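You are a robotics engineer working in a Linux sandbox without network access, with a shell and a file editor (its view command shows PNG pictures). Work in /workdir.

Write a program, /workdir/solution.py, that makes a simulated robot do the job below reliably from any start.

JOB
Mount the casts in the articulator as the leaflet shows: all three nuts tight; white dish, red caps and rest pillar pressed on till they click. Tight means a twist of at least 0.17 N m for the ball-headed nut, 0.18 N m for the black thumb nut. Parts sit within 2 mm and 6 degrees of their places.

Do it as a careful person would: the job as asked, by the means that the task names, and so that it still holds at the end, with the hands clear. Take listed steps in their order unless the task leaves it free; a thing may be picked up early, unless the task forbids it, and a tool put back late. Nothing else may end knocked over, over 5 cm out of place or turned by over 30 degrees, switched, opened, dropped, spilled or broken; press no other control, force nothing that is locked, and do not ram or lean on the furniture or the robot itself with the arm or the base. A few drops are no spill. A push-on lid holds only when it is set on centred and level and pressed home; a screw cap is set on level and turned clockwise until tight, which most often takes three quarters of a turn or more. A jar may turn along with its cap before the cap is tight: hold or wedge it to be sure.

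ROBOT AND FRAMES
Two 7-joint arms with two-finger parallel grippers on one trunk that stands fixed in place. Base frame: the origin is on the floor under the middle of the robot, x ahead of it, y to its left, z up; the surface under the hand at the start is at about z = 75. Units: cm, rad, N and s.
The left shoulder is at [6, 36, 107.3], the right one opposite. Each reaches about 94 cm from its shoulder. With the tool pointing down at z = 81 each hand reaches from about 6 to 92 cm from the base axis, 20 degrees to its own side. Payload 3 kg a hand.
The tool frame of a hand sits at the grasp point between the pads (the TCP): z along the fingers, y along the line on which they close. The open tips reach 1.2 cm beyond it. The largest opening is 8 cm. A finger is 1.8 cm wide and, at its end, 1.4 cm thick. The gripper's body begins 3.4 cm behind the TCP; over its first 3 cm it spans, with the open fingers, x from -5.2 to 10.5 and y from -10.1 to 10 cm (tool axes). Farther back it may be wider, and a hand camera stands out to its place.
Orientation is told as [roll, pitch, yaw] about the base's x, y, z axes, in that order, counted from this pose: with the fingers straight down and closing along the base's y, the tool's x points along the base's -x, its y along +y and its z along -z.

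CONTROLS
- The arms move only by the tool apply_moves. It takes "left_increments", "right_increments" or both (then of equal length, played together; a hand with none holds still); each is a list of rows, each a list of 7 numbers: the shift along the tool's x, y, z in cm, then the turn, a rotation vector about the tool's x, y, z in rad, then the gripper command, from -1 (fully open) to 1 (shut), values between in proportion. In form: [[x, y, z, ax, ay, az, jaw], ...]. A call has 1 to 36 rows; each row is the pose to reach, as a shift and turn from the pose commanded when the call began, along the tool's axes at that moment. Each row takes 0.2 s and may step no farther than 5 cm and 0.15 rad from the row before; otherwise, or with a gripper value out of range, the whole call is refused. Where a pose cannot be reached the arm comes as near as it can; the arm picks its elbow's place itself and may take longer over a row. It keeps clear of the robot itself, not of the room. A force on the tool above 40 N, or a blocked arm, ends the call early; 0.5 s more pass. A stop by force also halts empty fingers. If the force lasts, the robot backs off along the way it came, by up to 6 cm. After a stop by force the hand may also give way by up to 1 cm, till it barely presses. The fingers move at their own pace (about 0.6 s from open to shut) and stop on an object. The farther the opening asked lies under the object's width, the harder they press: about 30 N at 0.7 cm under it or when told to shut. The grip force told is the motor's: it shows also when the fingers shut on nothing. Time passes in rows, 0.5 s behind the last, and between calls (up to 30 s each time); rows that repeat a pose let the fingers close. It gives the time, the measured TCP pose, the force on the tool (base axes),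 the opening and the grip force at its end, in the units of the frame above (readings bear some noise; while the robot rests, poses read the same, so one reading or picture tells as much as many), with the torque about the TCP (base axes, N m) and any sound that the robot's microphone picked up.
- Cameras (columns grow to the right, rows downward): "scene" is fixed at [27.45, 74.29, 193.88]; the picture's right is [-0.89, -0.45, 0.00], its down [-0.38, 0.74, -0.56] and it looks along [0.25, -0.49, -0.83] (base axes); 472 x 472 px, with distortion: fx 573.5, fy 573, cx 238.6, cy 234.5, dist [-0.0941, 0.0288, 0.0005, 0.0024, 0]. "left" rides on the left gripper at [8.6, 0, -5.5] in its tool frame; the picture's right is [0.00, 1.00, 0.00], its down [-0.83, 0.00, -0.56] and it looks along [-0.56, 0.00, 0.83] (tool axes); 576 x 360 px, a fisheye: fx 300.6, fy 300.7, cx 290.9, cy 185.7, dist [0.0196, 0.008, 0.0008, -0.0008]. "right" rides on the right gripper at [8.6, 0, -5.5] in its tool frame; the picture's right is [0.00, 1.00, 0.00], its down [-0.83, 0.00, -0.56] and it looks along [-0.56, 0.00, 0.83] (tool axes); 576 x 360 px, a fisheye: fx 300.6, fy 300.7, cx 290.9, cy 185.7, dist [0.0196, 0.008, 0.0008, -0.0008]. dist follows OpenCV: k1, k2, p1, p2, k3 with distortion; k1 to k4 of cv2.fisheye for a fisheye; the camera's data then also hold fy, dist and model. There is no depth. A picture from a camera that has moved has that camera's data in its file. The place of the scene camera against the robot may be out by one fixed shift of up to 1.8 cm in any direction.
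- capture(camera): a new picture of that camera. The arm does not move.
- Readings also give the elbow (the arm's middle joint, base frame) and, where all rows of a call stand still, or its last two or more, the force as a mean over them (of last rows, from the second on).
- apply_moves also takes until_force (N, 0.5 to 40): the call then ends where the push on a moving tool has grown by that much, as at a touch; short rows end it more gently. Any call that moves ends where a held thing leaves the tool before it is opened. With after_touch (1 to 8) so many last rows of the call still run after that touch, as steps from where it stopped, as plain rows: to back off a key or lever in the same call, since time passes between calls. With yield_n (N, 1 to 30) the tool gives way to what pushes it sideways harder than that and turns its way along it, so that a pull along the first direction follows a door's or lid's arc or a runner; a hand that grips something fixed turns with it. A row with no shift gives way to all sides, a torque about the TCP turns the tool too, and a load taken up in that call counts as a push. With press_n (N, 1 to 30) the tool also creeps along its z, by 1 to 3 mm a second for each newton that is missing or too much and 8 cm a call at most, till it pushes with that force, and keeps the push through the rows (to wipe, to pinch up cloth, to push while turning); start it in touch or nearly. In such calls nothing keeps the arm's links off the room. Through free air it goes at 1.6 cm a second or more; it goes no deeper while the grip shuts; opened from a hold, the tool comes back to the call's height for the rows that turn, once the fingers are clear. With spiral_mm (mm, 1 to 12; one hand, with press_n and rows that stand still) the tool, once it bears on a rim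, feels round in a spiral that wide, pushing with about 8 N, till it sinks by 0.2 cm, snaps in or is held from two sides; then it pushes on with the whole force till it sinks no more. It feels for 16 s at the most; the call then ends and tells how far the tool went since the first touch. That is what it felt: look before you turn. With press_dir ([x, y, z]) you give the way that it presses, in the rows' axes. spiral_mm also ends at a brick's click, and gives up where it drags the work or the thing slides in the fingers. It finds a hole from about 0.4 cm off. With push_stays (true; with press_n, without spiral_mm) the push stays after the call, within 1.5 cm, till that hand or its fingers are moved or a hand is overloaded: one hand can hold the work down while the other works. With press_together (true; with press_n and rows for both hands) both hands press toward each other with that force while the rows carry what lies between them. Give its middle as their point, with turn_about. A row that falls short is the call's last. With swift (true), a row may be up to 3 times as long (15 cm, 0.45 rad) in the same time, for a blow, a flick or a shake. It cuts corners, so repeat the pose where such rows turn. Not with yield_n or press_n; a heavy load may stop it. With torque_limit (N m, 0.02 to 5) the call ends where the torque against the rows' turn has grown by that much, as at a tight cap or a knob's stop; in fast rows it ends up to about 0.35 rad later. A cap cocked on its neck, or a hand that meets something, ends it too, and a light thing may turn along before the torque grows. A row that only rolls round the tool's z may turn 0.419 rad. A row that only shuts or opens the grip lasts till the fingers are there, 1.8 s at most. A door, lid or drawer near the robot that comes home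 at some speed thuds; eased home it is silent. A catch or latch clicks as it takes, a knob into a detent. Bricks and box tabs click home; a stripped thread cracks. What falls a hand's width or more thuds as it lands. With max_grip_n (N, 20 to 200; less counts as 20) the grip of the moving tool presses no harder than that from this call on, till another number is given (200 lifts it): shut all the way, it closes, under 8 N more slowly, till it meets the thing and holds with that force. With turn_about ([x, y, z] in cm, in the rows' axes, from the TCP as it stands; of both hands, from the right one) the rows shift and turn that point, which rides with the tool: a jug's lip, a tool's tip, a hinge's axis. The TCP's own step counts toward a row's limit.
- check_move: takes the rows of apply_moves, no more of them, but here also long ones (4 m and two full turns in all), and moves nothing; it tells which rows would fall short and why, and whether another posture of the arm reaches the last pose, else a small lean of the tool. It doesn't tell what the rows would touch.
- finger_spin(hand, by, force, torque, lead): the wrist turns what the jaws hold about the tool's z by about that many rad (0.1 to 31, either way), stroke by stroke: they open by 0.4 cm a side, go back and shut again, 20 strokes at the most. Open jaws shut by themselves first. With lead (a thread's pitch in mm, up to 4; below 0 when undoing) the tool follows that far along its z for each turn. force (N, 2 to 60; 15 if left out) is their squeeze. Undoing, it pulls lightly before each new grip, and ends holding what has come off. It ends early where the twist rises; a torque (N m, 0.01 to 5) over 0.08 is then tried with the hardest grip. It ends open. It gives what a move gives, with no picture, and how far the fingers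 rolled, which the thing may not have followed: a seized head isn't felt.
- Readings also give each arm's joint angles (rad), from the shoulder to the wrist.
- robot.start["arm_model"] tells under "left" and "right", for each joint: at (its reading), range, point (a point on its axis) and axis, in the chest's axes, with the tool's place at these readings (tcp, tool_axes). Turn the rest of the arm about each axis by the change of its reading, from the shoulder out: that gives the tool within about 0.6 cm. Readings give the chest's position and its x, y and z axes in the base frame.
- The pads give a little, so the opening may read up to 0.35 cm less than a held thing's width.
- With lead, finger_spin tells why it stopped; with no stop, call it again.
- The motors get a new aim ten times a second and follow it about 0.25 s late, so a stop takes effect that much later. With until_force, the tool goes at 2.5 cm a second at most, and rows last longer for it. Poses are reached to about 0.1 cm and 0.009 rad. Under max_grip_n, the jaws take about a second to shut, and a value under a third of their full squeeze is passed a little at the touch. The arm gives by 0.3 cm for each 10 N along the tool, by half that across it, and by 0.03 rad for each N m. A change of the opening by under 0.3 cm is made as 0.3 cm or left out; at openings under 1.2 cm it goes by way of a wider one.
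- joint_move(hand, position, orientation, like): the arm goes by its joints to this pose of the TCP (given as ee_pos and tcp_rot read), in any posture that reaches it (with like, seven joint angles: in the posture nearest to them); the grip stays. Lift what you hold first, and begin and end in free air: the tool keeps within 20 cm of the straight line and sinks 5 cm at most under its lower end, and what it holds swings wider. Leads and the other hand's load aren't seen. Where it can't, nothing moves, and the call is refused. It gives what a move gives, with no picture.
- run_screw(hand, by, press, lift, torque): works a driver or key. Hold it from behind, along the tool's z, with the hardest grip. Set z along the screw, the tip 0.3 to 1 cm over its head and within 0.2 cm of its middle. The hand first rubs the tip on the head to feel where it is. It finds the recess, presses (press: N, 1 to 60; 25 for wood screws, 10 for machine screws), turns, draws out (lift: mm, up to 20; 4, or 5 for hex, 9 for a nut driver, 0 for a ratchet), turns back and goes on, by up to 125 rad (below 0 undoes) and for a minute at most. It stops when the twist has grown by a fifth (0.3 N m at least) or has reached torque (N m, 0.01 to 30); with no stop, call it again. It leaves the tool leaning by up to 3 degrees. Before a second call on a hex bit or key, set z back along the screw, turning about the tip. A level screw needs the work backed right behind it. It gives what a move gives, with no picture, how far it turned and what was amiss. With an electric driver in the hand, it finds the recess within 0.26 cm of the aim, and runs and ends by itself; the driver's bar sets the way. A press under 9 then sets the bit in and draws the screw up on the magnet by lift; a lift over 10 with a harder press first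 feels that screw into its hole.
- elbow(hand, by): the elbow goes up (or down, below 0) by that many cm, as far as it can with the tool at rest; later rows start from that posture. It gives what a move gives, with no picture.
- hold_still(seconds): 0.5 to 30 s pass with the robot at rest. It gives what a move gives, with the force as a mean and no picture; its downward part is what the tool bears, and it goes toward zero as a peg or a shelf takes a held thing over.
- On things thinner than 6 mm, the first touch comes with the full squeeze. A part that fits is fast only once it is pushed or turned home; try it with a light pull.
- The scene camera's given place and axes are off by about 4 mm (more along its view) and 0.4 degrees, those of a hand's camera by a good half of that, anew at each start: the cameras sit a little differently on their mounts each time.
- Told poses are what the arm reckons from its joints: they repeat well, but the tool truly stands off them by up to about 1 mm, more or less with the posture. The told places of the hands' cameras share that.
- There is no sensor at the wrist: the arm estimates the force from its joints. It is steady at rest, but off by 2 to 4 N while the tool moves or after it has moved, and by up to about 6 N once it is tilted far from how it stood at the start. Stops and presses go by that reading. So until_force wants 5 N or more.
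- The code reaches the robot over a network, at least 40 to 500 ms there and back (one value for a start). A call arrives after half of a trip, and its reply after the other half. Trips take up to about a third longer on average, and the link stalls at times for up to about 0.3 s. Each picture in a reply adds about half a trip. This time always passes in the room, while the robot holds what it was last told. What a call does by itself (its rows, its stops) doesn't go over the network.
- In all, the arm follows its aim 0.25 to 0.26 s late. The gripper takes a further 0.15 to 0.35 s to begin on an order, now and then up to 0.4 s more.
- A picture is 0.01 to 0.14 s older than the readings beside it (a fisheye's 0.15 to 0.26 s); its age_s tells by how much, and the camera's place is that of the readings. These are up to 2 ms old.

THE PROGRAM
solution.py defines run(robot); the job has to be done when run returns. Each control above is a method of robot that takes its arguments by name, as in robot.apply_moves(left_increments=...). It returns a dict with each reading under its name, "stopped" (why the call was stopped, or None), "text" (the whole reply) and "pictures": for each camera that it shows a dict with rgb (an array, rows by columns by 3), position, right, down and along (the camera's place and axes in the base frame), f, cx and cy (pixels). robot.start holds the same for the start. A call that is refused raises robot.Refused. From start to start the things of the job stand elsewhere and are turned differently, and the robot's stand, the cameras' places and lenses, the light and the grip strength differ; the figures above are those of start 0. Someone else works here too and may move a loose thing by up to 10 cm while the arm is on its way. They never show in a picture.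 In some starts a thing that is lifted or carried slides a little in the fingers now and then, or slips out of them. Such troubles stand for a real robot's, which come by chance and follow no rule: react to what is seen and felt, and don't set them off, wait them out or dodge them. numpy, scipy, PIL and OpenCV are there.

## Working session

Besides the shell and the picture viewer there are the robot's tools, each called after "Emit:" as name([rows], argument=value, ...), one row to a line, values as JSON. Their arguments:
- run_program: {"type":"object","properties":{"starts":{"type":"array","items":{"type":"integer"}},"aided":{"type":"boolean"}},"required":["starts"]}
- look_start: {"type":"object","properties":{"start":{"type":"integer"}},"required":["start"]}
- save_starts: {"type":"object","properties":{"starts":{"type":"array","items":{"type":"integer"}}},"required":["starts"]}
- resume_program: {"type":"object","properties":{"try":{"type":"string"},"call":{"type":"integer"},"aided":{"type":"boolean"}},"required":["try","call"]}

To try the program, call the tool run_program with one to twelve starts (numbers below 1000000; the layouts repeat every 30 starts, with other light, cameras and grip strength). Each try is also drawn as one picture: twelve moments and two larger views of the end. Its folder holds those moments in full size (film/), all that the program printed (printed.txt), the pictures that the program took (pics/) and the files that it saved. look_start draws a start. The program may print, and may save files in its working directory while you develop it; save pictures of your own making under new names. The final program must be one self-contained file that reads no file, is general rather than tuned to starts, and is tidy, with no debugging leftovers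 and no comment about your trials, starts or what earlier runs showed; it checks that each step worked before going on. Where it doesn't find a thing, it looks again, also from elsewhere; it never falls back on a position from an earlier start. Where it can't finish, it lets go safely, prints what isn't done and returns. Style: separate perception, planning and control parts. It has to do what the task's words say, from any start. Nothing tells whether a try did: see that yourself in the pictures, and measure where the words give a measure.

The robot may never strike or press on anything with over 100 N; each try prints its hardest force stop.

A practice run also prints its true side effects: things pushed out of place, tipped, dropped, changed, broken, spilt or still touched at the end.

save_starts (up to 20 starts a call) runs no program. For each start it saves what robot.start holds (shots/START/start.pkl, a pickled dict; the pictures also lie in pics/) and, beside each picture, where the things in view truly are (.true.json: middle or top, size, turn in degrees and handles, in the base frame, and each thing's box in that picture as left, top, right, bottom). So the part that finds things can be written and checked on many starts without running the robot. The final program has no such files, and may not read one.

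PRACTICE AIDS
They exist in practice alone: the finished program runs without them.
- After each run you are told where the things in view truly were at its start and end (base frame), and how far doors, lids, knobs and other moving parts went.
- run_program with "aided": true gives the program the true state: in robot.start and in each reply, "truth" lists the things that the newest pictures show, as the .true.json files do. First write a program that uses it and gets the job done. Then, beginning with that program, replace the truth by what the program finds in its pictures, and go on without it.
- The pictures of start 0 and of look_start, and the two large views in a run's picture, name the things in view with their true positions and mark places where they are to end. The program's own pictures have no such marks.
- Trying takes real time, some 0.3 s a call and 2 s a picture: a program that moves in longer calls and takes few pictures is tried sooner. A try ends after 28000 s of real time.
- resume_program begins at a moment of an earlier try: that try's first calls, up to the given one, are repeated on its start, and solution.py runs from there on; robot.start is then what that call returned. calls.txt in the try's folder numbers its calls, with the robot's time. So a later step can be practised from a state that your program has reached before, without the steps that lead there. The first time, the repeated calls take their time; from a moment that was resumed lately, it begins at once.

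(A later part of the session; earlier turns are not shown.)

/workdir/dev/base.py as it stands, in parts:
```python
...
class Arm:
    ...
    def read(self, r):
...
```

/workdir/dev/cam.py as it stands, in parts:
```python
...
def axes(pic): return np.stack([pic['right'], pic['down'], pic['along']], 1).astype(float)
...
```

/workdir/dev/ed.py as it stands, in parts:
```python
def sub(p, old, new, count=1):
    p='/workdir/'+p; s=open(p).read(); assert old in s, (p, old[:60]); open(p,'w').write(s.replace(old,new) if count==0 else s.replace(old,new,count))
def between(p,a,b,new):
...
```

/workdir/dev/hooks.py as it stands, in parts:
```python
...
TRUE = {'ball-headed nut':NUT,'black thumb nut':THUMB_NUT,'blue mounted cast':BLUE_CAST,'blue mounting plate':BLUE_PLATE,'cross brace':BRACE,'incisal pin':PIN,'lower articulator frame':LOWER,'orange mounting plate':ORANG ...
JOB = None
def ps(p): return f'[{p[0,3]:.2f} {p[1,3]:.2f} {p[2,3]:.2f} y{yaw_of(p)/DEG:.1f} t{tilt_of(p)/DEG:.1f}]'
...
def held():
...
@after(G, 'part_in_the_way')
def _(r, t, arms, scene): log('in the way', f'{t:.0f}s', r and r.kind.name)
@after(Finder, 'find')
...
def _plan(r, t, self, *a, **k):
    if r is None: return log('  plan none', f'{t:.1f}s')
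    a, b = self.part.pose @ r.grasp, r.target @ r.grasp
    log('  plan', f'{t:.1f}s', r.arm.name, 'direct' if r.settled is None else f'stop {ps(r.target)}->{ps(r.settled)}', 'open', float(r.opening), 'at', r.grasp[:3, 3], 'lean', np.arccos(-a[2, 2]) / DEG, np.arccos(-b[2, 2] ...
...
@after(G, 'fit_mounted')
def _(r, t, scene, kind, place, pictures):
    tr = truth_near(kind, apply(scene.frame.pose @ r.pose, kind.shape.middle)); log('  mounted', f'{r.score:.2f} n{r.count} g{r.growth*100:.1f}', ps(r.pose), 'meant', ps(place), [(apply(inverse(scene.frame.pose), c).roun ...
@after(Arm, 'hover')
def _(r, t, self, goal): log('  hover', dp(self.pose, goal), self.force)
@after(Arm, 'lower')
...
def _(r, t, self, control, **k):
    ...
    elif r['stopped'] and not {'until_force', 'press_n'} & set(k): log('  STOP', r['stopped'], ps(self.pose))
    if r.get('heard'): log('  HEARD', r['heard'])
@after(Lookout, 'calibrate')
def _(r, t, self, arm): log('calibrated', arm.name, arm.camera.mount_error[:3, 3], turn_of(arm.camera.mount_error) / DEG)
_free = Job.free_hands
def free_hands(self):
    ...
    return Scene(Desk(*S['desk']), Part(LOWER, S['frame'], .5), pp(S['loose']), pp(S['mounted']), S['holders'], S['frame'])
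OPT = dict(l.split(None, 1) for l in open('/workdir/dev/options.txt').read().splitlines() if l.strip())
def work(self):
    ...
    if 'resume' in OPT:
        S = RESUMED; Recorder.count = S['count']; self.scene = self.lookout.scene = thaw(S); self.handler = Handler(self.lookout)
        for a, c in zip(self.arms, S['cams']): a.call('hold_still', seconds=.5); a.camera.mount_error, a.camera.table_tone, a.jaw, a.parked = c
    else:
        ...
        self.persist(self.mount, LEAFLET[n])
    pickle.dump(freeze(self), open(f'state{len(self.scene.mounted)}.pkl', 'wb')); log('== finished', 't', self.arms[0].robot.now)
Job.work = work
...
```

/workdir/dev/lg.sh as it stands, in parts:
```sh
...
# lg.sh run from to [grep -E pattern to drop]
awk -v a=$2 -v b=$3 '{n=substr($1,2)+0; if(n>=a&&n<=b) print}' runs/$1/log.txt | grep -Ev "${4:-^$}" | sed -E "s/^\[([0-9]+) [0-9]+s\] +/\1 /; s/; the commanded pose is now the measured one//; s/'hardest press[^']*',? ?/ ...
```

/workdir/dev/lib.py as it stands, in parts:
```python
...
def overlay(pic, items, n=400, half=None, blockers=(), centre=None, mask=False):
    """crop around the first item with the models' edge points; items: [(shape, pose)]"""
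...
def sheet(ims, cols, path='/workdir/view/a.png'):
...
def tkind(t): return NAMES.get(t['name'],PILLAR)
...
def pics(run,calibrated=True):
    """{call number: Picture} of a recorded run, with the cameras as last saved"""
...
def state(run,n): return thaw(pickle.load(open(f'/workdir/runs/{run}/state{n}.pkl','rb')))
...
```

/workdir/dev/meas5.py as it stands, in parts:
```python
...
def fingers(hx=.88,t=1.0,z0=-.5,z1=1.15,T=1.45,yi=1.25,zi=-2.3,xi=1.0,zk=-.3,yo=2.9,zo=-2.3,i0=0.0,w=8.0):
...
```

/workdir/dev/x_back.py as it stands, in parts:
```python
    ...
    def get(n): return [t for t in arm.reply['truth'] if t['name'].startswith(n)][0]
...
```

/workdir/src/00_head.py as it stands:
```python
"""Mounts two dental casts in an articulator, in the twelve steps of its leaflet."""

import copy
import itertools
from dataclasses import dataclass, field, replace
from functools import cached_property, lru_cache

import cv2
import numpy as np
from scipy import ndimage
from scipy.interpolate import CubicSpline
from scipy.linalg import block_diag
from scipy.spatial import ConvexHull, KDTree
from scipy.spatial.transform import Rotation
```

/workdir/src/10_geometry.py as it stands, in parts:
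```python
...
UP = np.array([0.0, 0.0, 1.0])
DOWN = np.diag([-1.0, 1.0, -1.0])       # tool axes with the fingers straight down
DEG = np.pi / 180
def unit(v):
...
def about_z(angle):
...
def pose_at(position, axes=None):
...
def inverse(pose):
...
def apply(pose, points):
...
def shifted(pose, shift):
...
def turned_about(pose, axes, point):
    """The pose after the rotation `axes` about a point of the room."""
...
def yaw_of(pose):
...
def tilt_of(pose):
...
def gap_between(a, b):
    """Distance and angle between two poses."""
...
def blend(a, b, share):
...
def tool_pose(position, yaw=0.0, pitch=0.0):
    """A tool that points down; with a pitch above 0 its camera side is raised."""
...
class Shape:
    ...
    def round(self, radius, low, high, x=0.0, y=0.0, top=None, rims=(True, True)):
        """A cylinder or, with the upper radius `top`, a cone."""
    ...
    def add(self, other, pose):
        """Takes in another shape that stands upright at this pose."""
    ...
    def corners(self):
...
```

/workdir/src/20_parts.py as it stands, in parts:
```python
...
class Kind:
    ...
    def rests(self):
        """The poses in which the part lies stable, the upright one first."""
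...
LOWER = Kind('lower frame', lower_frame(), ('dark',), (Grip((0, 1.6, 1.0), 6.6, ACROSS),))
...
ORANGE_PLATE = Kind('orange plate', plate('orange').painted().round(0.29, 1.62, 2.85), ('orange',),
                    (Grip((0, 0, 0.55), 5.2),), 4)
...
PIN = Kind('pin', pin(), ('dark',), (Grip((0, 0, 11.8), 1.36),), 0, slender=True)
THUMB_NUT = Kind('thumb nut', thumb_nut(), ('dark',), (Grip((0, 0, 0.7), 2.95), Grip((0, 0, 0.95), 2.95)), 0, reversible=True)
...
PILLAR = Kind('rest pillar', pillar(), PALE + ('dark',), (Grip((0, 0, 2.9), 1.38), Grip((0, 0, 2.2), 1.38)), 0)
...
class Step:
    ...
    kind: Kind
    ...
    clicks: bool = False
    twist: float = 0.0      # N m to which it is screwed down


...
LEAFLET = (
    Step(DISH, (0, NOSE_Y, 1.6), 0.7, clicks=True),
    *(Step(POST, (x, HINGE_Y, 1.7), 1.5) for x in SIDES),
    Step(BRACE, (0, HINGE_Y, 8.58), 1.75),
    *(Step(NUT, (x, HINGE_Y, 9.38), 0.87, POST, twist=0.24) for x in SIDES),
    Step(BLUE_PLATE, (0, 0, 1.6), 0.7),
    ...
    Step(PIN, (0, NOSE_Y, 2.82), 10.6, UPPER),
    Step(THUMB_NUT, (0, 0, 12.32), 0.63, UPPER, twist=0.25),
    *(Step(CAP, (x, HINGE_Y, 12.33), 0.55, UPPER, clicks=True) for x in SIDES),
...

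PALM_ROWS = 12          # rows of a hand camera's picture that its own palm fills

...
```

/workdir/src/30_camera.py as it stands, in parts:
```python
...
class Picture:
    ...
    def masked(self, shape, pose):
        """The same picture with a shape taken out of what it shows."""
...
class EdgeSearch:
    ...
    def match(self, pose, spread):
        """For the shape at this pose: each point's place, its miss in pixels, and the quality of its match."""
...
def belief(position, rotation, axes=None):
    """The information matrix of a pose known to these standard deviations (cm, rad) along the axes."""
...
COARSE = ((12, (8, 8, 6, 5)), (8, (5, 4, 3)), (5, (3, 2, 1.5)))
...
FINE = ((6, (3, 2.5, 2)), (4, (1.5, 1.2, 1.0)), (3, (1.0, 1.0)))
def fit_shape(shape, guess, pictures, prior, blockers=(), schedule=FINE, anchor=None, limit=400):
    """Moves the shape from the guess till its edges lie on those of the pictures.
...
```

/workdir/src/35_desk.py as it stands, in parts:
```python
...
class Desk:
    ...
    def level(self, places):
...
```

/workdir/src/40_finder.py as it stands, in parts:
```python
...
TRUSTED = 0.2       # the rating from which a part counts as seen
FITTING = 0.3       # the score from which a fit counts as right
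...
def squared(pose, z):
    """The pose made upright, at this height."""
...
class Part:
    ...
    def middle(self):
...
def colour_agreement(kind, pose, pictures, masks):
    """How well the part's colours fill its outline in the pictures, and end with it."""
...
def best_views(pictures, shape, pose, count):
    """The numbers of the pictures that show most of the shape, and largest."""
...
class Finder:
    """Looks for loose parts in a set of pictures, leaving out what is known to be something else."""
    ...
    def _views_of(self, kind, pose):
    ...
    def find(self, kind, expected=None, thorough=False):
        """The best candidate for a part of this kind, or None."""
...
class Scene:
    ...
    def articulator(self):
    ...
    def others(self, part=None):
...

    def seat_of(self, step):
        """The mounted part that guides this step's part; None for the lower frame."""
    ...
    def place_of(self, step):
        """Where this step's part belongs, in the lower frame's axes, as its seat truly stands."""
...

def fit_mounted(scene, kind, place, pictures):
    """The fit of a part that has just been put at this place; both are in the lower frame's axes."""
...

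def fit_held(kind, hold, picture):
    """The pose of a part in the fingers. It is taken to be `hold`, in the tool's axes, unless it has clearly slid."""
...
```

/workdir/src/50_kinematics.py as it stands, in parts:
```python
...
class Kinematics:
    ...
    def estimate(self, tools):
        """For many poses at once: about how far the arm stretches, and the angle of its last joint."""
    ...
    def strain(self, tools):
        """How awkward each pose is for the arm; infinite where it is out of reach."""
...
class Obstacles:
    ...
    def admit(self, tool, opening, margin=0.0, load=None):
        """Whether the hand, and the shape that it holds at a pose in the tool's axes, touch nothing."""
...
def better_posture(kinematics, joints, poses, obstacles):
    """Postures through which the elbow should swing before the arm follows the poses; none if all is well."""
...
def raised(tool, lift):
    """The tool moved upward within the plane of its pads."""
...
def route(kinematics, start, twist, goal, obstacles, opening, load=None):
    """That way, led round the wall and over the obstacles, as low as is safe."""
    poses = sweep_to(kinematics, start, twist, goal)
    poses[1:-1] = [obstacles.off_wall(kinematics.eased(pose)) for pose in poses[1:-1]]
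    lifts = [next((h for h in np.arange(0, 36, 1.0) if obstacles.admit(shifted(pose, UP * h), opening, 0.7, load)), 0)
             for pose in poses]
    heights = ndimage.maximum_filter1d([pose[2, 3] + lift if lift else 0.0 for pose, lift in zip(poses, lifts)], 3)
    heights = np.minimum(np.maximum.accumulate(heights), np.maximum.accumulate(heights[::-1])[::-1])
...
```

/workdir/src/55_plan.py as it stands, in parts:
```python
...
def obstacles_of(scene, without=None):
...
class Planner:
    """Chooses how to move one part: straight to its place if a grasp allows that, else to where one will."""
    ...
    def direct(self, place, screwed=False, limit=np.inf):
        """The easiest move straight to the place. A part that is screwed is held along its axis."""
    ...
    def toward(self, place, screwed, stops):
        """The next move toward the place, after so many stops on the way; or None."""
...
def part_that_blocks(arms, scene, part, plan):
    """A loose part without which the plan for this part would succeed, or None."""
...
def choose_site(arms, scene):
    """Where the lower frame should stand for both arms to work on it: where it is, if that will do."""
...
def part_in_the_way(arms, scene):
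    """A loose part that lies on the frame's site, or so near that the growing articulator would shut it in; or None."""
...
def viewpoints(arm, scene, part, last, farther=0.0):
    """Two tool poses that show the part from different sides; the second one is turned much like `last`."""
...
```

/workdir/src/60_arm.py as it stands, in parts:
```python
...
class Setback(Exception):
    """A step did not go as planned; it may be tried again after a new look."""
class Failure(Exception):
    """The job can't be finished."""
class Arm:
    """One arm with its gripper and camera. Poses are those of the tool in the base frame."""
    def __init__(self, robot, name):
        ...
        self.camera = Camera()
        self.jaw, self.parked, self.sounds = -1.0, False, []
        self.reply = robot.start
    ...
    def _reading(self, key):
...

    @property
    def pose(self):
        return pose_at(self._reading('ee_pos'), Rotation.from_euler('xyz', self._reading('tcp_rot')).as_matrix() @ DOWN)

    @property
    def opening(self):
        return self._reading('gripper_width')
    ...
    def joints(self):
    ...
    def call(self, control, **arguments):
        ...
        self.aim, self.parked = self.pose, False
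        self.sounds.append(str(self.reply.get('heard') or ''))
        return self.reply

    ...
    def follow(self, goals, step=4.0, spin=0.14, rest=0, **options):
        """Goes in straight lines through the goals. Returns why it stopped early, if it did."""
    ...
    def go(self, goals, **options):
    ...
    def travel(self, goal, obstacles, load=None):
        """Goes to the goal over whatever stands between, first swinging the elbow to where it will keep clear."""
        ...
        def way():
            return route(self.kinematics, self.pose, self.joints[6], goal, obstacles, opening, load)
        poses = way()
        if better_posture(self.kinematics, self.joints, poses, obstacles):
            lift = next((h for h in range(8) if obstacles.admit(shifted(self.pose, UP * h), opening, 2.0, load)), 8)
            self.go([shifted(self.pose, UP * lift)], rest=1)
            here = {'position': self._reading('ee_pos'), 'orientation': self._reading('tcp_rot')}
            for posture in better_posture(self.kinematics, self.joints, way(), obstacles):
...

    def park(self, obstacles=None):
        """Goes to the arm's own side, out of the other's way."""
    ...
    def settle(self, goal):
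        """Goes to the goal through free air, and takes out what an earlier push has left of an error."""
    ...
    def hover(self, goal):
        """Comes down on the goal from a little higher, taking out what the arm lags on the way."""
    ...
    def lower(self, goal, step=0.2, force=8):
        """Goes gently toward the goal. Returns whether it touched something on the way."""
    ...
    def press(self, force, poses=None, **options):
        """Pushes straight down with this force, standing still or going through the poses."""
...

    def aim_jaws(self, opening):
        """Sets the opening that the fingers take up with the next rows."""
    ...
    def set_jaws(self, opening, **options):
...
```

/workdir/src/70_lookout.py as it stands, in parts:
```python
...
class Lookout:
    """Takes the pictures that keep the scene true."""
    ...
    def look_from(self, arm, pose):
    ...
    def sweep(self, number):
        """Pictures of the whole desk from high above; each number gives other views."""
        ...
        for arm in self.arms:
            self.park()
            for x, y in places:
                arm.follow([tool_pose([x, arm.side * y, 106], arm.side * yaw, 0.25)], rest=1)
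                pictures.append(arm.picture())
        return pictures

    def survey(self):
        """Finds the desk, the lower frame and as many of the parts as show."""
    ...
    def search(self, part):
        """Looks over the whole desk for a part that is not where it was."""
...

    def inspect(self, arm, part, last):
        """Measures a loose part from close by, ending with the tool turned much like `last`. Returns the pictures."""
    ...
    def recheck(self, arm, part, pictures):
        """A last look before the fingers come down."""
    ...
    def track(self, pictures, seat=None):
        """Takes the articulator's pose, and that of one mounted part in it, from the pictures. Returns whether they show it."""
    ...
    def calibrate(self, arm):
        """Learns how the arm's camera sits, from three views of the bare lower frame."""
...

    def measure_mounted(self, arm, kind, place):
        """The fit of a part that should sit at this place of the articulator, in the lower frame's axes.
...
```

```bash
cd /workdir; cat > src/80_handler.py <<'E'


# =============================================================================
# Control: handling the parts
# =============================================================================

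@dataclass
class Load:
    """A part in the fingers."""
    part: Part
    move: Move
    hold: np.ndarray        # its pose in the tool's axes
    origin: np.ndarray      # the tool's pose when it was taken

    @property
    def pose(self):
        return self.move.arm.pose @ self.hold

    @property
    def body(self):
        return self.part.kind.shape, self.hold

    @property
    def lost(self):
        return self.move.arm.opening < self.move.width - 0.6


@dataclass
class Fitting:
    """A part that has been put into the articulator, and is yet to be made fast and checked."""
    step: Step
    part: Part
    arm: Arm
    place: np.ndarray       # in the lower frame's axes
    yaw: float              # of the tool when the part met its seat
    fast: bool = False      # whether it has clicked, or has been turned tight
    squared: bool = False   # whether the plate that the thumb nut holds has been set square


class Handler:
    """Picks parts up, sets them down and puts them into the articulator."""

    SEATED = 0.27           # how far over its place a part may stop and count as seated

    def __init__(self, lookout):
        self.lookout, self.scene, self.load = lookout, lookout.scene, None

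    def pick(self, part, move, pictures):
        arm, kind = move.arm, part.kind
        clearance = apply(part.pose, kind.shape.corners)[:, 2].max() + 2.6 - (part.pose @ move.grasp)[2, 3]
        arm.aim_jaws(move.opening)
        arm.travel(raised(part.pose @ move.grasp, clearance), obstacles_of(self.scene))
        self.lookout.recheck(arm, part, pictures)
        tool = part.pose @ move.grasp
        arm.hover(raised(tool, clearance - 0.7))
        if arm.lower(tool, step=0.5, force=10) and gap_between(arm.pose, tool)[0] > 0.35:
            arm.go([raised(tool, clearance)])
            raise Setback(f'the fingers met something over the {kind.name}')
        arm.set_jaws(0.0, max_grip_n=kind.squeeze)
        if abs(arm.opening - move.width) > 0.45:
            arm.set_jaws(move.opening)
            arm.go([raised(tool, clearance)])
            raise Setback(f'the fingers did not close right on the {kind.name}')
        hold = inverse(arm.pose) @ part.pose
        hold[1, 3] -= apply(hold, move.grasp[:3, 3])[1]
        self.load = Load(part, move, hold, arm.pose)
        arm.go([shifted(arm.pose, UP * (3.6 if part.in_holder else 1.5))], step=1.0)

    def check_grip(self):
        if self.load.lost:
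            raise Setback(f'the {self.load.part.kind.name} has slipped out of the fingers')

    def carry(self, tool):
        self.check_grip()
        self.load.move.arm.travel(tool, obstacles_of(self.scene, self.load.part), self.load.body)
        self.check_grip()

    def let_go(self):
        """Opens the fingers, and takes them up clear of the part."""
        load, arm = self.load, self.load.move.arm
        load.part.pose = load.pose
        arm.set_jaws(min(8.0, load.move.width + RELEASE_SPARE))
        self.load = None
        arm.rise(apply(load.part.pose, load.part.kind.shape.corners)[:, 2].max() + 4.5 - arm.pose[2, 3])

    def set_down(self, tool, settled):
        """Lowers the load, at this pose of the tool, till it stands."""
        part, arm = self.load.part, self.load.move.arm
        self.carry(shifted(tool, UP * (3.8 if part.in_holder else 1.5)))
        arm.lower(shifted(tool, -0.8 * UP), step=0.3, force=7)
        self.let_go()
        part.pose = settled

    def put_back(self):
        self.set_down(self.load.origin, self.load.origin @ self.load.hold)

    def give_up_load(self):
        """Opens the fingers where they are. The part is next looked for on the desk under them."""
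        load, arm, kind = self.load, self.load.move.arm, self.load.part.kind
        place = apply(load.pose, kind.shape.middle)
        load.part.pose = pose_at([*place[:2], self.scene.desk.level(place)]) @ kind.rests[-1 if kind.slender else 0]
        self.load = None
        arm.set_jaws(min(8.0, load.move.width + RELEASE_SPARE))
        arm.rise(3.0)

    def tool_for(self, step, turned, lift=0.0):
        """The tool's pose that holds the load this far over its place."""
        return shifted(self.scene.frame.pose @ self.scene.place_of(step) @ turned @ inverse(self.load.hold), UP * lift)

    def height_over(self, step):
        return apply(inverse(self.scene.frame.pose), self.load.pose[:3, 3])[2] - step.place[2]

    def sight(self, step, turned):
        """Brings the load over its place, and measures both the load and the place on the way down."""
        load, arm, frame, seen = self.load, self.load.move.arm, self.scene.frame, []
        high = max(step.entry + 4, TABLE_Z + 11 - self.tool_for(step, turned)[2, 3])
        lifts, gripped = [high, step.entry + 0.9], load.hold
        for _ in range(5):
            lift = lifts.pop(0)
            if seen:
                arm.go([self.tool_for(step, turned, lift)], step=2.0, rest=1)
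                self.check_grip()
            else:
                self.carry(self.tool_for(step, turned, lift))
            picture, before = arm.picture(), frame.pose
            fit = fit_held(step.kind, gripped, picture)
            if fit.score < 0.6 * FITTING:
                raise Setback(f'the {step.kind.name} has turned in the fingers')
            load.hold = inverse(picture.tool) @ fit.pose
            if gap_between(load.hold, gripped)[0] > 0.25:
                gripped = load.hold
            seen.append(picture.masked(step.kind.shape, fit.pose))
            if not self.lookout.track(seen, self.scene.seat_of(step)):
                lifts, seen = [high + 10, high, step.entry + 0.9], []
            elif gap_between(before, frame.pose)[0] > 1.0:
                lifts, seen = [high, step.entry + 0.9], []
            elif not lifts:
                return
        frame.rating = 0.0
        raise Setback('the articulator is not where it was')

    def insert(self, step):
        """Brings the load into its seat, or onto its thread, where the fingers still hold it."""
        load, arm = self.load, self.load.move.arm
        turned = squared(inverse(self.scene.frame.pose) @ load.move.target, 0.0)
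        turned[:3, 3] = 0
        for shift in (0.0, 0.0, 0.15, -0.15):
            self.sight(step, turned)
            if step.twist and tilt_of(load.hold @ pose_at([0, 0, 0], DOWN)) > 5 * DEG:
                raise Setback(f'the {step.kind.name} sits askew in the fingers')
            goal = shifted(self.tool_for(step, turned), shift * unit(arm.pose[:3, 0] * [1, 1, 0]))
            arm.hover(shifted(goal, UP * (step.entry + 0.3)))
            arm.clicked = False
            arm.lower(shifted(goal, -0.4 * UP), step=0.2 if step.entry < 3 else 0.35)
            self.check_grip()
            if self.height_over(step) < step.entry + 0.35 if step.twist else self.feel_home(step):
                return Fitting(step, load.part, arm, self.scene.place_of(step) @ turned, arm.yaw)
            arm.go([shifted(arm.pose, UP * (step.entry + 1.5 - self.height_over(step)))], step=1.0)
        raise Setback(f'the {step.kind.name} did not go into its place')

    def feel_home(self, step):
        """Works a load that has stopped short down into its seat. Returns whether it is there."""
        arm, limit = self.load.move.arm, self.SEATED + 0.1 * step.clicks
        for _ in range(3):
            height = self.height_over(step)
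            if height > limit and not arm.clicked:
                arm.press(10, [arm.aim] * 3, spiral_mm=3)
            if self.height_over(step) > height - 0.15:
                break
        return arm.clicked or self.height_over(step) <= limit


class Fastener:
    """Presses, screws and rights parts that sit in the articulator."""

    THREAD_PITCH = 0.125
    NUT_LEVEL = 1.75        # of the TCP over a nut's place: the fingertips stay clear of what the nut clamps

    def __init__(self, scene):
        self.scene = scene

    def over(self, fitting, height, turned=0.0):
        """The tool on the part's axis, this far over its place."""
        return tool_pose(apply(self.scene.frame.pose @ fitting.place, height * UP), fitting.yaw + turned)

    def across(self, arm, place, bearing):
        """The tool at a place of the articulator, with its pads closing along a bearing of the lower frame."""
        frame = self.scene.frame.pose
        tools = np.array([tool_pose(apply(frame, place), yaw_of(frame) + bearing + side * np.pi / 2) for side in (1, -1)])
        return tools[np.argmin(arm.kinematics.strain(tools) + 0.1 * np.abs(arm.kinematics.estimate(tools)[1] - arm.joints[6]))]

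    def come_to(self, arm, tool, opening):
        arm.aim_jaws(opening)
        arm.travel(shifted(tool, 3.5 * UP), obstacles_of(self.scene))
        arm.settle(tool)

    def twist(self, arm, tool, width, angle):
        """Grips a part with the tool at this pose, turns it anticlockwise by the angle and lets go."""
        self.come_to(arm, tool, width + 1.2)
        arm.set_jaws(0.0, max_grip_n=200)
        arm.follow([turned_about(arm.aim, about_z(angle), tool[:3, 3])], spin=0.05, rest=1)
        arm.set_jaws(width + RELEASE_SPARE)
        arm.rise(3.5)

    def press_home(self, fitting):
        """Pushes harder and harder till the part clicks."""
        for force in (20, 28, 34):
            if not fitting.arm.clicked:
                fitting.arm.press(force)
        fitting.fast = fitting.arm.clicked

    def poke_home(self, fitting):
        """The same with the shut fingertips on top of the part."""
        arm, top = fitting.arm, fitting.step.kind.shape.corners[:, 2].max() + FINGERTIP
        self.come_to(arm, self.over(fitting, top + fitting.step.entry + 0.5), 0.0)
        if arm.lower(self.over(fitting, top - 0.5)):
            self.press_home(fitting)
        arm.rise(4.5)

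    def start_thread(self, fitting):
        """Turns the nut that the fingers hold under a light push, so that the thread takes it."""
        arm, axis = fitting.arm, self.over(fitting, 0.0)[:3, 3]
        arm.press(7, [arm.aim] * 3)
        angles = [*np.linspace(0, FIRST_TURN, 26)[1:], FIRST_TURN]
        arm.press(7, [turned_about(arm.aim, about_z(-angle), axis) for angle in angles], torque_limit=0.3)

    def restart_thread(self, fitting):
        """Turns a nut that the thread has not taken back, and starts it anew."""
        arm, height, width = fitting.arm, fitting.step.entry + 1.1, fitting.step.kind.grips[0].width
        self.come_to(arm, self.over(fitting, height, -FIRST_TURN), width + 1.2)
        arm.set_jaws(0.0, max_grip_n=200)
        arm.follow([self.over(fitting, height, angle) for angle in np.linspace(-FIRST_TURN, 0, 3)])
        self.start_thread(fitting)
        arm.set_jaws(width + RELEASE_SPARE)
        arm.rise(4.5)

    def screw_down(self, fitting):
        """Spins a nut that is started on its thread till its twist is well over what is asked.

        Weak pads slip before that; the last round then makes sure of a smaller margin.
        """
        arm, step, tool = fitting.arm, fitting.step, self.over(fitting, self.NUT_LEVEL)
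        self.come_to(arm, tool, step.kind.grips[0].width + 1.2)
        for margin in (1.45, 1.45, 1.45, 1.45, 1.1):
            arm.settle(tool)
            stopped = arm.spin(4 * np.pi, margin * step.twist, self.THREAD_PITCH)
            if stopped:
                break
        fitting.fast = 'torque' in (stopped or '')
        arm.set_jaws(step.kind.grips[0].width + 1.2)
        arm.rise(5.0)

    def square_plate(self, fitting):
        """Undoes the thumb nut a little, and turns back the orange plate, which the thread drags to the end of its play."""
        arm, plate = fitting.arm, self.scene.mounted_part(ORANGE_PLATE)
        fitting.fast = False
        self.twist(arm, self.over(fitting, self.NUT_LEVEL - 0.15, -1.5), THUMB_NUT.grips[0].width, 50 * DEG)
        self.twist(arm, self.across(arm, apply(plate.pose, 1.35 * UP), 0.0), ORANGE_PLATE.grips[0].width, 8 * DEG)
        fitting.squared = True

    def plumb(self, arm, step):
        """Sets the pin upright in its guide: the pads square its head one way, then the other."""
        grip = step.kind.grips[0]
        for bearing in (np.pi / 2, 0.0):
            self.twist(arm, self.across(arm, apply(self.scene.place_of(step), grip.point) + 0.45 * UP, bearing), grip.width, 0.0)
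E
cat > src/90_job.py <<'E'


# =============================================================================
# The job
# =============================================================================

class Job:
    """Goes through the leaflet, and tries again where a step goes wrong."""

    ATTEMPTS = 8

    def __init__(self, robot):
        self.refused = robot.Refused
        self.arms = [Arm(robot, 'left'), Arm(robot, 'right')]
        self.lookout = Lookout(self.arms)
        self.scene = self.handler = self.fastener = self.fitting = None
        self.shunned = []       # grasps that have failed in the present step

    def persist(self, action, *arguments):
        """Carries the action out, starting it afresh after each setback."""
        self.shunned = []
        for _ in range(self.ATTEMPTS):
            try:
                return action(*arguments)
            except (Setback, self.refused) as setback:
                reason = str(setback)
                print(f'Trying again: {reason}.')
                self.free_hands()
        raise Failure(reason)

    def free_hands(self):
        """Puts back what is still held."""
        handler = self.handler
        if handler and handler.load:
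            try:
                handler.put_back()
            except (Setback, self.refused):
                handler.give_up_load()

    def take(self, part, plan, clearing=True):
        """Looks at the part and picks it up for the move that `plan` asks of a planner. Returns that move."""
        def move_of(arms):
            return plan(Planner(arms, self.scene, part, self.shunned))

        if part.rating < TRUSTED:
            self.lookout.search(part)
        move = move_of(self.arms)
        for _ in range(2):
            arm = move.arm if move else self.arms[int(part.middle[1] < 0)]
            pictures = self.lookout.inspect(arm, part, part.pose @ move.grasp if move else arm.pose)
            move = move_of([arm]) or move_of(self.arms)
            if move and move.arm is arm:
                self.shunned.append((arm.name, (part.pose @ move.grasp)[:3, :3]))
                self.handler.pick(part, move, pictures)
                self.shunned.pop()
                return move
        blocker = part_that_blocks(self.arms, self.scene, part, plan) if clearing else None
        if blocker:
            self.move_aside(blocker, clearing=False)
        raise Setback(f'the hands had no room to move the {part.kind.name}')

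    def move_aside(self, part, clearing=True):
        move = self.take(part, Planner.stopover, clearing)
        self.handler.set_down(move.target @ move.grasp, move.settled)

    def start(self):
        self.lookout.survey()
        self.scene = self.lookout.scene
        self.handler, self.fastener = Handler(self.lookout), Fastener(self.scene)

    def set_up(self):
        """Step 1: the lower frame stands where both arms reach it, with room around it."""
        scene = self.scene
        if scene.frame.rating < TRUSTED:
            self.lookout.search(scene.frame)
        site = scene.site = choose_site(self.arms, scene)
        for _ in scene.loose:
            part = part_in_the_way(self.arms, scene)
            if part is None:
                break
            self.move_aside(part)
        if site is not scene.frame.pose:
            move = self.take(scene.frame, lambda planner: planner.direct(site))
            self.handler.set_down(move.target @ move.grasp, site)
        for arm in sorted(self.arms, key=lambda arm: arm.parked):
            self.lookout.calibrate(arm)
        if gap_between(scene.frame.pose, site)[0] > 2.5:
            raise Setback('the lower frame does not stand where it should')

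    def fetch(self, step):
        """Takes up a part for the step, by way of the desk where it has to be turned upright or handed over."""
        scene = self.scene
        parts = [part for part in scene.loose if part.kind is step.kind]
        part = min(parts, key=lambda part: (part.rating < TRUSTED, np.linalg.norm(part.middle - scene.frame.middle)))
        for stops in range(6):
            scene.site = scene.frame.pose
            move = self.take(part, lambda planner: planner.toward(scene.site @ scene.place_of(step), step.twist > 0, stops))
            if move.settled is None:
                return
            self.handler.set_down(move.target @ move.grasp, move.settled)
        raise Setback(f'the {step.kind.name} could not be turned upright')

    def put_in(self, step):
        self.fetch(step)
        self.fitting = self.handler.insert(step)
        if step.twist:
            self.fastener.start_thread(self.fitting)
        elif step.clicks:
            self.fastener.press_home(self.fitting)
        self.handler.let_go()

    def mount(self, step):
        """Puts the step's part in, makes it fast and checks it."""
        scene, fastener = self.scene, self.fastener
        if scene.frame.rating < TRUSTED:
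            self.lookout.relocate()
        if not self.fitting:
            self.put_in(step)
        fitting = self.fitting
        if step.twist:
            fastener.screw_down(fitting)
        elif step.clicks and not fitting.fast:
            fastener.poke_home(fitting)
        fit = self.lookout.measure_mounted(fitting.arm, step, fitting.part, fitting.place)
        if not self.is_done(fitting, fit):
            self.prepare_retry(fitting, fit)
            raise Setback(f'the {step.kind.name} is not home')
        if step.kind is THUMB_NUT and not fitting.squared:
            fastener.square_plate(fitting)
            return self.mount(step)
        measured = blend(fitting.place, fit.pose, 0.5 * sits_right(step.kind, fit, fitting.place))
        scene.mount(fitting.part, squared(measured, step.place[2]))
        self.fitting = None

    @staticmethod
    def is_done(fitting, fit):
        step, right = fitting.step, sits_right(fitting.step.kind, fit, fitting.place)
        if step.twist:
            return fitting.fast and (right or fit.score < FITTING)
        return fitting.fast if step.clicks else right

    def prepare_retry(self, fitting, fit):
        """A nut that sits on its thread stays there to be turned on; any other part is to be taken up again."""
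        step = fitting.step
        aside, height = offset_from(step.kind, fit, fitting.place)
        if not (step.twist and fit.score > FITTING and aside < 0.5):
            fitting.part.pose, self.fitting = self.scene.frame.pose @ fit.pose, None
        elif height > step.entry - 0.15:
            self.fastener.restart_thread(fitting)

    def plumb_pin(self):
        step = next(step for step in LEAFLET if step.kind is PIN)
        arm = min(self.arms, key=lambda arm: arm.parked)
        above = self.fastener.across(arm, np.add(step.place, 16 * UP), np.pi / 2)
        self.lookout.track([self.lookout.look_from(arm, above)], self.scene.seat_of(step))
        self.fastener.plumb(arm, step)

    def work(self):
        self.persist(self.start)
        self.persist(self.set_up)
        for step in LEAFLET:
            self.persist(self.mount, step)
        self.persist(self.plumb_pin)

    def withdraw(self):
        self.free_hands()
        for arm in self.arms:
            try:
                arm.park(self.scene and obstacles_of(self.scene))
            except (Setback, self.refused) as setback:
                print(f'The {arm.name} arm is not parked: {setback}.')


def run(robot):
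    job = Job(robot)
    try:
        job.work()
        print('The casts are mounted.')
    except Failure as failure:
        left = [step.kind.name for step in LEAFLET[len(job.scene.mounted) if job.scene else 0:]]
        print(f'Stopped: {failure}. Not done: {", ".join(left) or "setting the pin plumb"}.')
    finally:
        job.withdraw()
E
python3 - <<'E'
import sys; sys.path.insert(0,'/workdir/dev')
from ed import *
A='src/60_arm.py'
sub(A,"self.jaw, self.parked, self.sounds = -1.0, False, []","self.jaw, self.parked, self.clicked = -1.0, False, False")
sub(A,"""        self.sounds.append(str(self.reply.get('heard') or ''))
""","""        self.clicked |= any(sound in str(self.reply.get('heard')) for sound in ('snap', 'click'))
""")
sub(A,"""    @property
    def opening(self):""","""    @property
    def yaw(self):
        return yaw_of(self.pose[:3, :3] @ DOWN.T)

    @property
    def opening(self):""")
sub(A,"""    @property
    def force(self):
        return np.array(self._reading('force'))

""","")
between(A,"            here = {'position'","            poses = way()\n        self.go(poses, rest=1)","""            self.swing_elbow(better_posture(self.kinematics, self.joints, way(), obstacles))
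""")
sub(A,"    def park(self, obstacles=None):","""    def swing_elbow(self, postures):
        \"\"\"Goes through the postures, as far as the robot allows, with the tool where it is.\"\"\"
        here = {'position': self._reading('ee_pos'), 'orientation': self._reading('tcp_rot')}
        with suppress(self.robot.Refused):
            for posture in postures:
                self.call('joint_move', hand=self.name, like=posture.tolist(), **here)

    def rise(self, lift):
        self.follow([raised(self.pose, lift)], step=2.0, rest=1)

    def park(self, obstacles=None):""")
sub(A,"    def aim_jaws(self, opening):","""    def spin(self, angle, torque, pitch):
        \"\"\"Turns what lies between the fingers clockwise, stroke by stroke. Returns why it stopped early, if it did.\"\"\"
        stopped = self.call('finger_spin', hand=self.name, by=angle, force=20, torque=torque, lead=10 * pitch)['stopped']
        self.aim_jaws(self.opening)
        return stopped

    def aim_jaws(self, opening):""")
sub('src/00_head.py',"from dataclasses","from contextlib import suppress\nfrom dataclasses")
P='src/20_parts.py'
sub(P,"twist: float = 0.0      # N m to which it is screwed down","twist: float = 0.0      # N m from which it is tight, if it is screwed down")
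sub(P,"twist=0.24","twist=0.17"); sub(P,"twist=0.25","twist=0.18")
sub(P,"PALM_ROWS = 12 ","FINGERTIP = 1.2         # how far the fingers reach beyond the TCP\nPALM_ROWS = 12 ")
F='src/40_finder.py'
sub(F,"    def seat_of(self, step):","""    def mount(self, part, place):
        self.loose.remove(part)
        self.mounted.append(Part(part.kind, place))

    def mounted_part(self, kind):
        return next(part for part in self.mounted if part.kind is kind)

    def seat_of(self, step):""")
between(F,"def fit_mounted(","def fit_held(",'''def fit_mounted(scene, step, place, pictures):
    """The fit of a part that has been put at this place, or has stuck over it; both are in the lower frame's axes."""
    blockers, prior = [part.blocker for part in scene.articulator()], belief([0.3, 0.3, 0.2], [0.05, 0.05, 0.1])
    home, *stuck = (fit_shape(step.kind.shape, scene.frame.pose @ shifted(place, lift * UP), pictures, prior, blockers,
                              COARSE + FINE[1:]) for lift in min(step.entry, 1.5) * np.array([0, 0.5, 1]))
    best = max(stuck, key=lambda fit: fit.score)
    fit = best if best.score > home.score + 0.04 else home
    return replace(fit, pose=inverse(scene.frame.pose) @ fit.pose)


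def offset_from(kind, fit, place):
    """How far the part's middle lies beside its place, and how far over it."""
    off = apply(fit.pose, kind.shape.middle) - apply(place, kind.shape.middle)
    return np.hypot(*off[:2]), off[2]


def sits_right(kind, fit, place):
    aside, height = offset_from(kind, fit, place)
    return fit.score > FITTING and aside < 0.33 and -0.45 < height < 0.27 and tilt_of(fit.pose) < 6 * DEG


''')
L='src/70_lookout.py'
between(L,"            self.park()\n            for x, y in places:","        return pictures\n\n    def survey","""            self.park(but=arm if self.scene else None)
            for x, y in places:
                pose = tool_pose([x, arm.side * y, 106], arm.side * yaw, 0.25)
                arm.aim_jaws(8.0)
                arm.travel(pose, obstacles_of(self.scene)) if self.scene else arm.follow([pose], rest=1)
                pictures.append(arm.picture())
""")
sub(L,"    def inspect(self, arm, part, last):","""    def relocate(self):
        \"\"\"Looks from high above for an articulator that is not where it was.\"\"\"
        frame = self.scene.frame
        for number in range(len(self.SWEEPS)):
            pictures = self.sweep(number)
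            if self.track([pictures[k] for k in best_views(pictures, LOWER.shape, frame.pose, 4)]):
                frame.rating = 1.0
                return
        raise Failure('the articulator was not found')

    def inspect(self, arm, part, last):""")
s=open('/workdir/'+L).read(); i=s.index("    def measure_mounted(")
open('/workdir/'+L,'w').write(s[:i]+'''    def measure_mounted(self, arm, step, part, place):
        """The fit of a part that should sit at this place of the articulator, in the lower frame's axes.

        A doubtful first look, from where the hand stands, is followed by two from the sides.
        """
        scene, pictures = self.scene, [arm.picture()]
        for again in (False, True):
            part.pose = scene.frame.pose @ place
            if again:
                pictures = [self.look_from(arm, pose) for pose in viewpoints(arm, scene, part, arm.pose)[::-1]] or pictures
            self.track([picture.masked(*part.blocker) for picture in pictures])
            fit = fit_mounted(scene, step, place, pictures)
            if sits_right(step.kind, fit, place):
                break
        return fit
''')
K='src/50_kinematics.py'
between(K,"    lifts = [next((h for h in np.arange(0, 36, 1.0)","    heights = ndimage.maximum_filter1d","""
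    def lift_at(pose):
        inland = min(np.linalg.norm((pose - end)[:2, 3]) for end in (start, goal))
        depths = {0.0, min(inland // 4, 0.0 if load else 3.0)}
        return next((lift for lift in range(36)
                     if all(obstacles.admit(shifted(pose, UP * (lift - depth)), opening, 0.7, load) for depth in depths)), 0)
    lifts = [lift_at(pose) for pose in poses]
""")
sub(K,'"""That way, led round the wall and over the obstacles, as low as is safe."""','"""That way, led round the wall and over the obstacles: a load as low as is safe, an empty hand with more to spare."""')
E
cat dev/ed.py; sed -n '/def travel/,/def park/p' src/60_arm.py
```

```text
def sub(p, old, new, count=1):
    p='/workdir/'+p; s=open(p).read(); assert old in s, (p, old[:60]); open(p,'w').write(s.replace(old,new) if count==0 else s.replace(old,new,count))
def between(p,a,b,new):
    p='/workdir/'+p; s=open(p).read(); i=s.index(a); j=s.index(b,i) if b else len(s); open(p,'w').write(s[:i]+new+s[j:])
    def travel(self, goal, obstacles, load=None):
        """Goes to the goal over whatever stands between, first swinging the elbow to where it will keep clear."""
        opening = self.opening if load else max(self.opening, 4 * (1 - self.jaw))

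        def way():
            return route(self.kinematics, self.pose, self.joints[6], goal, obstacles, opening, load)
        poses = way()
        if better_posture(self.kinematics, self.joints, poses, obstacles):
            lift = next((h for h in range(8) if obstacles.admit(shifted(self.pose, UP * h), opening, 2.0, load)), 8)
            self.go([shifted(self.pose, UP * lift)], rest=1)
            self.swing_elbow(better_posture(self.kinematics, self.joints, way(), obstacles))
            poses = way()
        self.go(poses, rest=1)

    def swing_elbow(self, postures):
        """Goes through the postures, as far as the robot allows, with the tool where it is."""
        here = {'position': self._reading('ee_pos'), 'orientation': self._reading('tcp_rot')}
        with suppress(self.robot.Refused):
            for posture in postures:
                self.call('joint_move', hand=self.name, like=posture.tolist(), **here)

    def rise(self, lift):
        self.follow([raised(self.pose, lift)], step=2.0, rest=1)

    def park(self, obstacles=None):
```

```bash
cd /workdir; ls runs/016_start22 runs/016_start22/film | head -40; python3 - <<'E'
import sys; sys.path.insert(0,'/workdir/dev')
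from ed import *
sub('src/80_handler.py','''        """Opens the fingers where they are. The part is next looked for on the desk under them."""
        load, arm, kind = self.load, self.load.move.arm, self.load.part.kind
''','''        """Sets the load on whatever is under it, if it is still held. It is next looked for on the desk there."""
        load, arm, kind = self.load, self.load.move.arm, self.load.part.kind
        if not load.lost:
            arm.lower(shifted(arm.pose, (TABLE_Z - arm.pose[2, 3]) * UP), step=0.5)
''')
H='dev/hooks.py'
sub(H,'self.force',"self._reading('force')",0)
sub(H,"def _(r, t, scene, kind, place, pictures):\n    tr =","def _(r, t, scene, step, place, pictures):\n    kind = step.kind; tr =")
sub(H,"self.handler = Handler(self.lookout)","self.handler = Handler(self.lookout); self.fastener = Fastener(self.scene)")
sub(H,"log('== finished', 't', self.arms[0].robot.now)","log('== 17 plumb t', self.arms[0].robot.now)\n    if len(self.scene.mounted) == 17: self.persist(self.plumb_pin)\n    log('== finished', 't', self.arms[0].robot.now)")
sub(H,"    if r.get('heard'): log('  HEARD', r['heard'])","""    if r.get('heard'): log('  HEARD', r['heard'])
    global PRESS
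    p = r.get('hardest press of base, trunk or arm so far')
    if p and p != PRESS: PRESS = p; log('  ARMPRESS', p, self.name, ps(self.pose), self._reading('elbow'))""")
sub(H,"JOB = None","JOB = PRESS = None")
E
cat > dev/sm.py <<'E'
"""compact summary of runs: sm.py run..."""
import sys, re, glob
for run in [r for a in sys.argv[1:] for r in sorted(glob.glob(f'/workdir/runs/{a}*'))]:
    try: L = open(run + '/log.txt').read().splitlines()
    except OSError: print(run, 'no log'); continue
    out = []
    for l in L:
        m = re.match(r'\[(\d+) (\d+)s\] +(.*)', l)
        if not m: continue
        k, t, s = m.groups()
        if s.startswith('=='): out.append(f"|{s.split()[1]}@{k}")
        elif s.startswith('!!'): out.append(f"\n  !!{k} {s[11:].replace('Setback(', '').replace('the ', '')[:110]}\n")
        elif s.startswith('end') and 'None' not in s: out.append(f'\n  {s[:200]}')
        elif s.startswith('STOP'): out.append(f'STOP{k}({s[5:60]})')
        elif s.startswith('ARMPRESS'): out.append(f'\n  {k} {s}\n')
        elif s.startswith('finger_spin'):
            m = re.match(r'finger_spin (.*?) ([\d.]+|None) \[', s); out.append(('T' if 'torque' in m[1] else 's' if m[1] == 'None' else f'<{m[1][:30]}>') + m[2][:4])
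        elif s.startswith('joint_move'): out.append('J')
        elif s.startswith('HEARD'): out.append(s[6:])
        elif s.startswith('plan') and ' stop ' in s: out.append('stop') if out[-1] != 'stop' else 0
        elif s.startswith('plan none'): pass
        elif s.startswith('press') and 'spiral' in s: out.append('spiral')
        elif s.startswith('press') and not s.startswith(('press 7', 'press 20')): out.append('p' + s.split()[1])
        elif s.startswith('in the way') and 'None' not in s: out.append('way:' + s.split(None, 4)[4])
        elif s.startswith('scene'):
            low = [p.strip() for p in s.split(')', 1)[-1].split('|') if re.search(r' 0\.[012]\d ', p)]; out.append(f'scene{low}')
        elif s.startswith('find') and (re.search(r's 0\.[012]\d ', s) or 'None' in s[:40]): out.append(f"lowfind{k}:{re.search(r's (0.[0-9]+|None)', s)[1]}")
    print(run.split('/')[-1], L[-1].split(']')[0], ' '.join(out).replace('J J', 'JJ').replace('J J', 'JJ'))
E
python3 dev/sm.py 012_start22; cat dev/t8.py
```

```text
runs/016_start22:
calls.txt
film
film.png
pics
printed.txt
solution.py

runs/016_start22/film:
00_1154s.png
01_1154s.png
02_1154s.png
03_1216s.png
04_1216s.png
05_1216s.png
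06_1216s.png
07_1216s.png
08_1216s.png
09_1258s.png
10_1258s.png
11_1258s.png
012_start22 [563 2710s scene['brace 0.29 61,22', 'rest pil 0.28 66,-34 t100'] |0@40 snap |1@64 STOP65(stopped in row 18 (right hand): the arm was blocked (fo) 
  !!65 'right arm stopped on its way (stopped in row 18 (right hand): arm was blocked (forearm on something outside);
 STOP66(stopped in row 2 (right hand): the arm was blocked (for) 
  !!66 'right arm stopped on its way (stopped in row 2 (right hand): arm was blocked (forearm on something outside); 
 STOP67(stopped in row 3 (right hand): the arm was blocked; the) 
  !!67 'right arm stopped on its way (stopped in row 3 (right hand): arm was blocked; commanded pose is now measured 
 STOP68(stopped in row 3 (right hand): the arm was blocked; the) 
  !!68 'right arm stopped on its way (stopped in row 3 (right hand): arm was blocked; commanded pose is now measured 
 lowfind73:0.27 |2@90 |3@111 |4@132 <the grip shut on nothing>5.76 
  !!161 'ball-headed nut does not sit right')
 s12.5 s12.5 T7.58 |5@201 stop s12.5 s12.5 T10.8 |6@247 |7@269 |8@290 |9@311 |10@333 |11@354 |12@379 spiral |13@401 s12.0 s12.5 T9.86 |14@430 snap p28 |15@454 snap |16@477 stop lowfind481:0.18 lowfind481:0.18 lowfind485:0.14 lowfind485:0.14 
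  !!485 'rest pillar is not where it was')
 lowfind511:0.25 stop lowfind545:0.15 lowfind545:0.15 lowfind549:0.26 lowfind553:0.12 lowfind553:0.12 lowfind557:0.26 
  !!557 'rest pillar is not where it was')
 STOP558(stopped in row 6 (right hand): the arm was blocked (for) 
  !!558 'right arm stopped on its way (stopped in row 6 (right hand): arm was blocked (forearm on something outside); 
 STOP559(stopped in row 3 (right hand): the arm was blocked (for) 
  !!559 'right arm stopped on its way (stopped in row 3 (right hand): arm was blocked (forearm on something outside); 
 STOP560(stopped in row 3 (right hand): the arm was blocked; the) 
  !!560 'right arm stopped on its way (stopped in row 3 (right hand): arm was blocked; commanded pose is now measured 
 STOP561(stopped in row 3 (right hand): the arm was blocked (for) 
  !!561 'right arm stopped on its way (stopped in row 3 (right hand): arm was blocked (forearm on something outside); 
 STOP562(stopped in row 3 (right hand): the arm was blocked (for) 
  !!562 'right arm stopped on its way (stopped in row 3 (right hand): arm was blocked (forearm on something outside); 
 STOP563(stopped in row 3 (right hand): the arm was blocked (for)
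from lib import *
import time,os
for run in sys.argv[1:]:
    st,P=runpics(run); P=P[:8]; f=f'/tmp/scene_{run}.pkl'
    if not os.path.exists(f):
        for n in('left','right'):
            Q=[p for p in P if p.hand==n]; learn_table_tone(Q); calibrate_on_fingers(Q[0])
        pickle.dump(freeze_scene(find_scene(P)),open(f,'wb'))
    scene=thaw(pickle.load(open(f,'rb'))); arms=[Arm(FakeRobot(st),n) for n in('left','right')]
    for p in scene.loose:
        if p.kind is DISH and tilt_of(p.pose)>3: p.pose=pose_at(p.middle-[0,0,.7])
    t0=time.time(); scene.site=choose_site(arms,scene); print(run,'site',ps(scene.frame.pose),ps(scene.site),'%.1f'%(time.time()-t0)); out=[]
    def show(part,m):
        global t0
        if not m: out.append(part.kind.name+' NONE')
        else:
            a,b=part.pose@m.grasp,m.target@m.grasp
            out.append(f"{part.kind.name[:6]} {m.arm.name[0]} {np.arccos(-a[2,2])/DEG:.0f}/{np.arccos(-b[2,2])/DEG:.0f}"+('' if m.settled is None else f' STOP t{tilt_of(part.pose)/DEG:.0f}>{tilt_of(m.target)/DEG:.0f}>{tilt_of(m.settled)/DEG:.0f}@{m.target[0,3]:.0f},{m.target[1,3]:.0f}')+(f' {time.time()-t0:.0f}s' if time.time()-t0>2 else ''))
        t0=time.time()
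    while (part:=part_in_the_way(arms,scene)):
        m=Planner(arms,scene,part).stopover(); show(part,m)
        if not m: break
        part.pose=steadied(part.kind,m.settled)
    if scene.site is not scene.frame.pose: show(scene.frame,Planner(arms,scene,scene.frame).direct(scene.site)); scene.frame.pose=scene.site
    for step in LEAFLET:
        part=[p for p in scene.loose if p.kind is step.kind][0]
        for stops in range(6):
            m=Planner(arms,scene,part).toward(scene.frame.pose@scene.place_of(step),step.twist>0,stops); show(part,m)
            if m and len(viewpoints(m.arm,scene,part,part.pose@m.grasp))<2: out.append('NOVIEW')
            if not m or m.settled is None: break
            part.pose=steadied(part.kind,m.settled)
        scene.loose.remove(part); scene.mounted.append(Part(step.kind,pose_at(step.place)))
    print('   ',' | '.join(out))
```

```bash
cd /workdir; python3 - <<'E'
import sys; sys.path.insert(0,'dev')
from lib import *
P=pics('012_start22'); S=state('012_start22',16); print([k for k in P if k>476 and not 486<k<509])
part=[p for p in S.loose if p.kind is PILLAR][0]; ims=[]
for ks in ((479,481),(513,515),(543,545),(551,553)):
    ks=[k for k in ks if k in P]
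    if not ks: continue
    Q=[P[k] for k in ks]; t=[t for t in Q[-1].truth if tkind(t) is PILLAR and 'pillar' in t['name']]
    c=np.array(t[0]['centre']) if t else part.middle
    f=Finder(Q,S.desk,[p for p in S.others(part) if p.rating>TRUSTED],c); r=f.find(PILLAR)
    print(ks,t and (t[0]['centre'],t[0]['tilt']),round(r.rating,2),r.middle.round(2),round(tilt_of(r.pose)/DEG), round(colour_agreement(PILLAR,r.pose,*f._views_of(PILLAR,r.pose)),2))
    ims+=[overlay(q,[(PILLAR.shape,r.pose)],200,3) for q in Q]
sheet(ims,4)
E
```

```text
[477, 479, 481, 483, 485, 509, 511, 513, 515, 517, 528, 530, 532, 543, 545, 547, 549, 551, 553, 555, 557]
[479, 481] [] 0.21 [ 66.01 -33.57  76.28] 96 0.51
[513, 515] [] 0.22 [ 65.98 -33.57  76.28] 96 0.53
[543, 545] [] 0.25 [ 56.19 -24.33  77.75] 0 0.65
[551, 553] [] 0.23 [ 56.12 -24.33  77.75] 0 0.64
```

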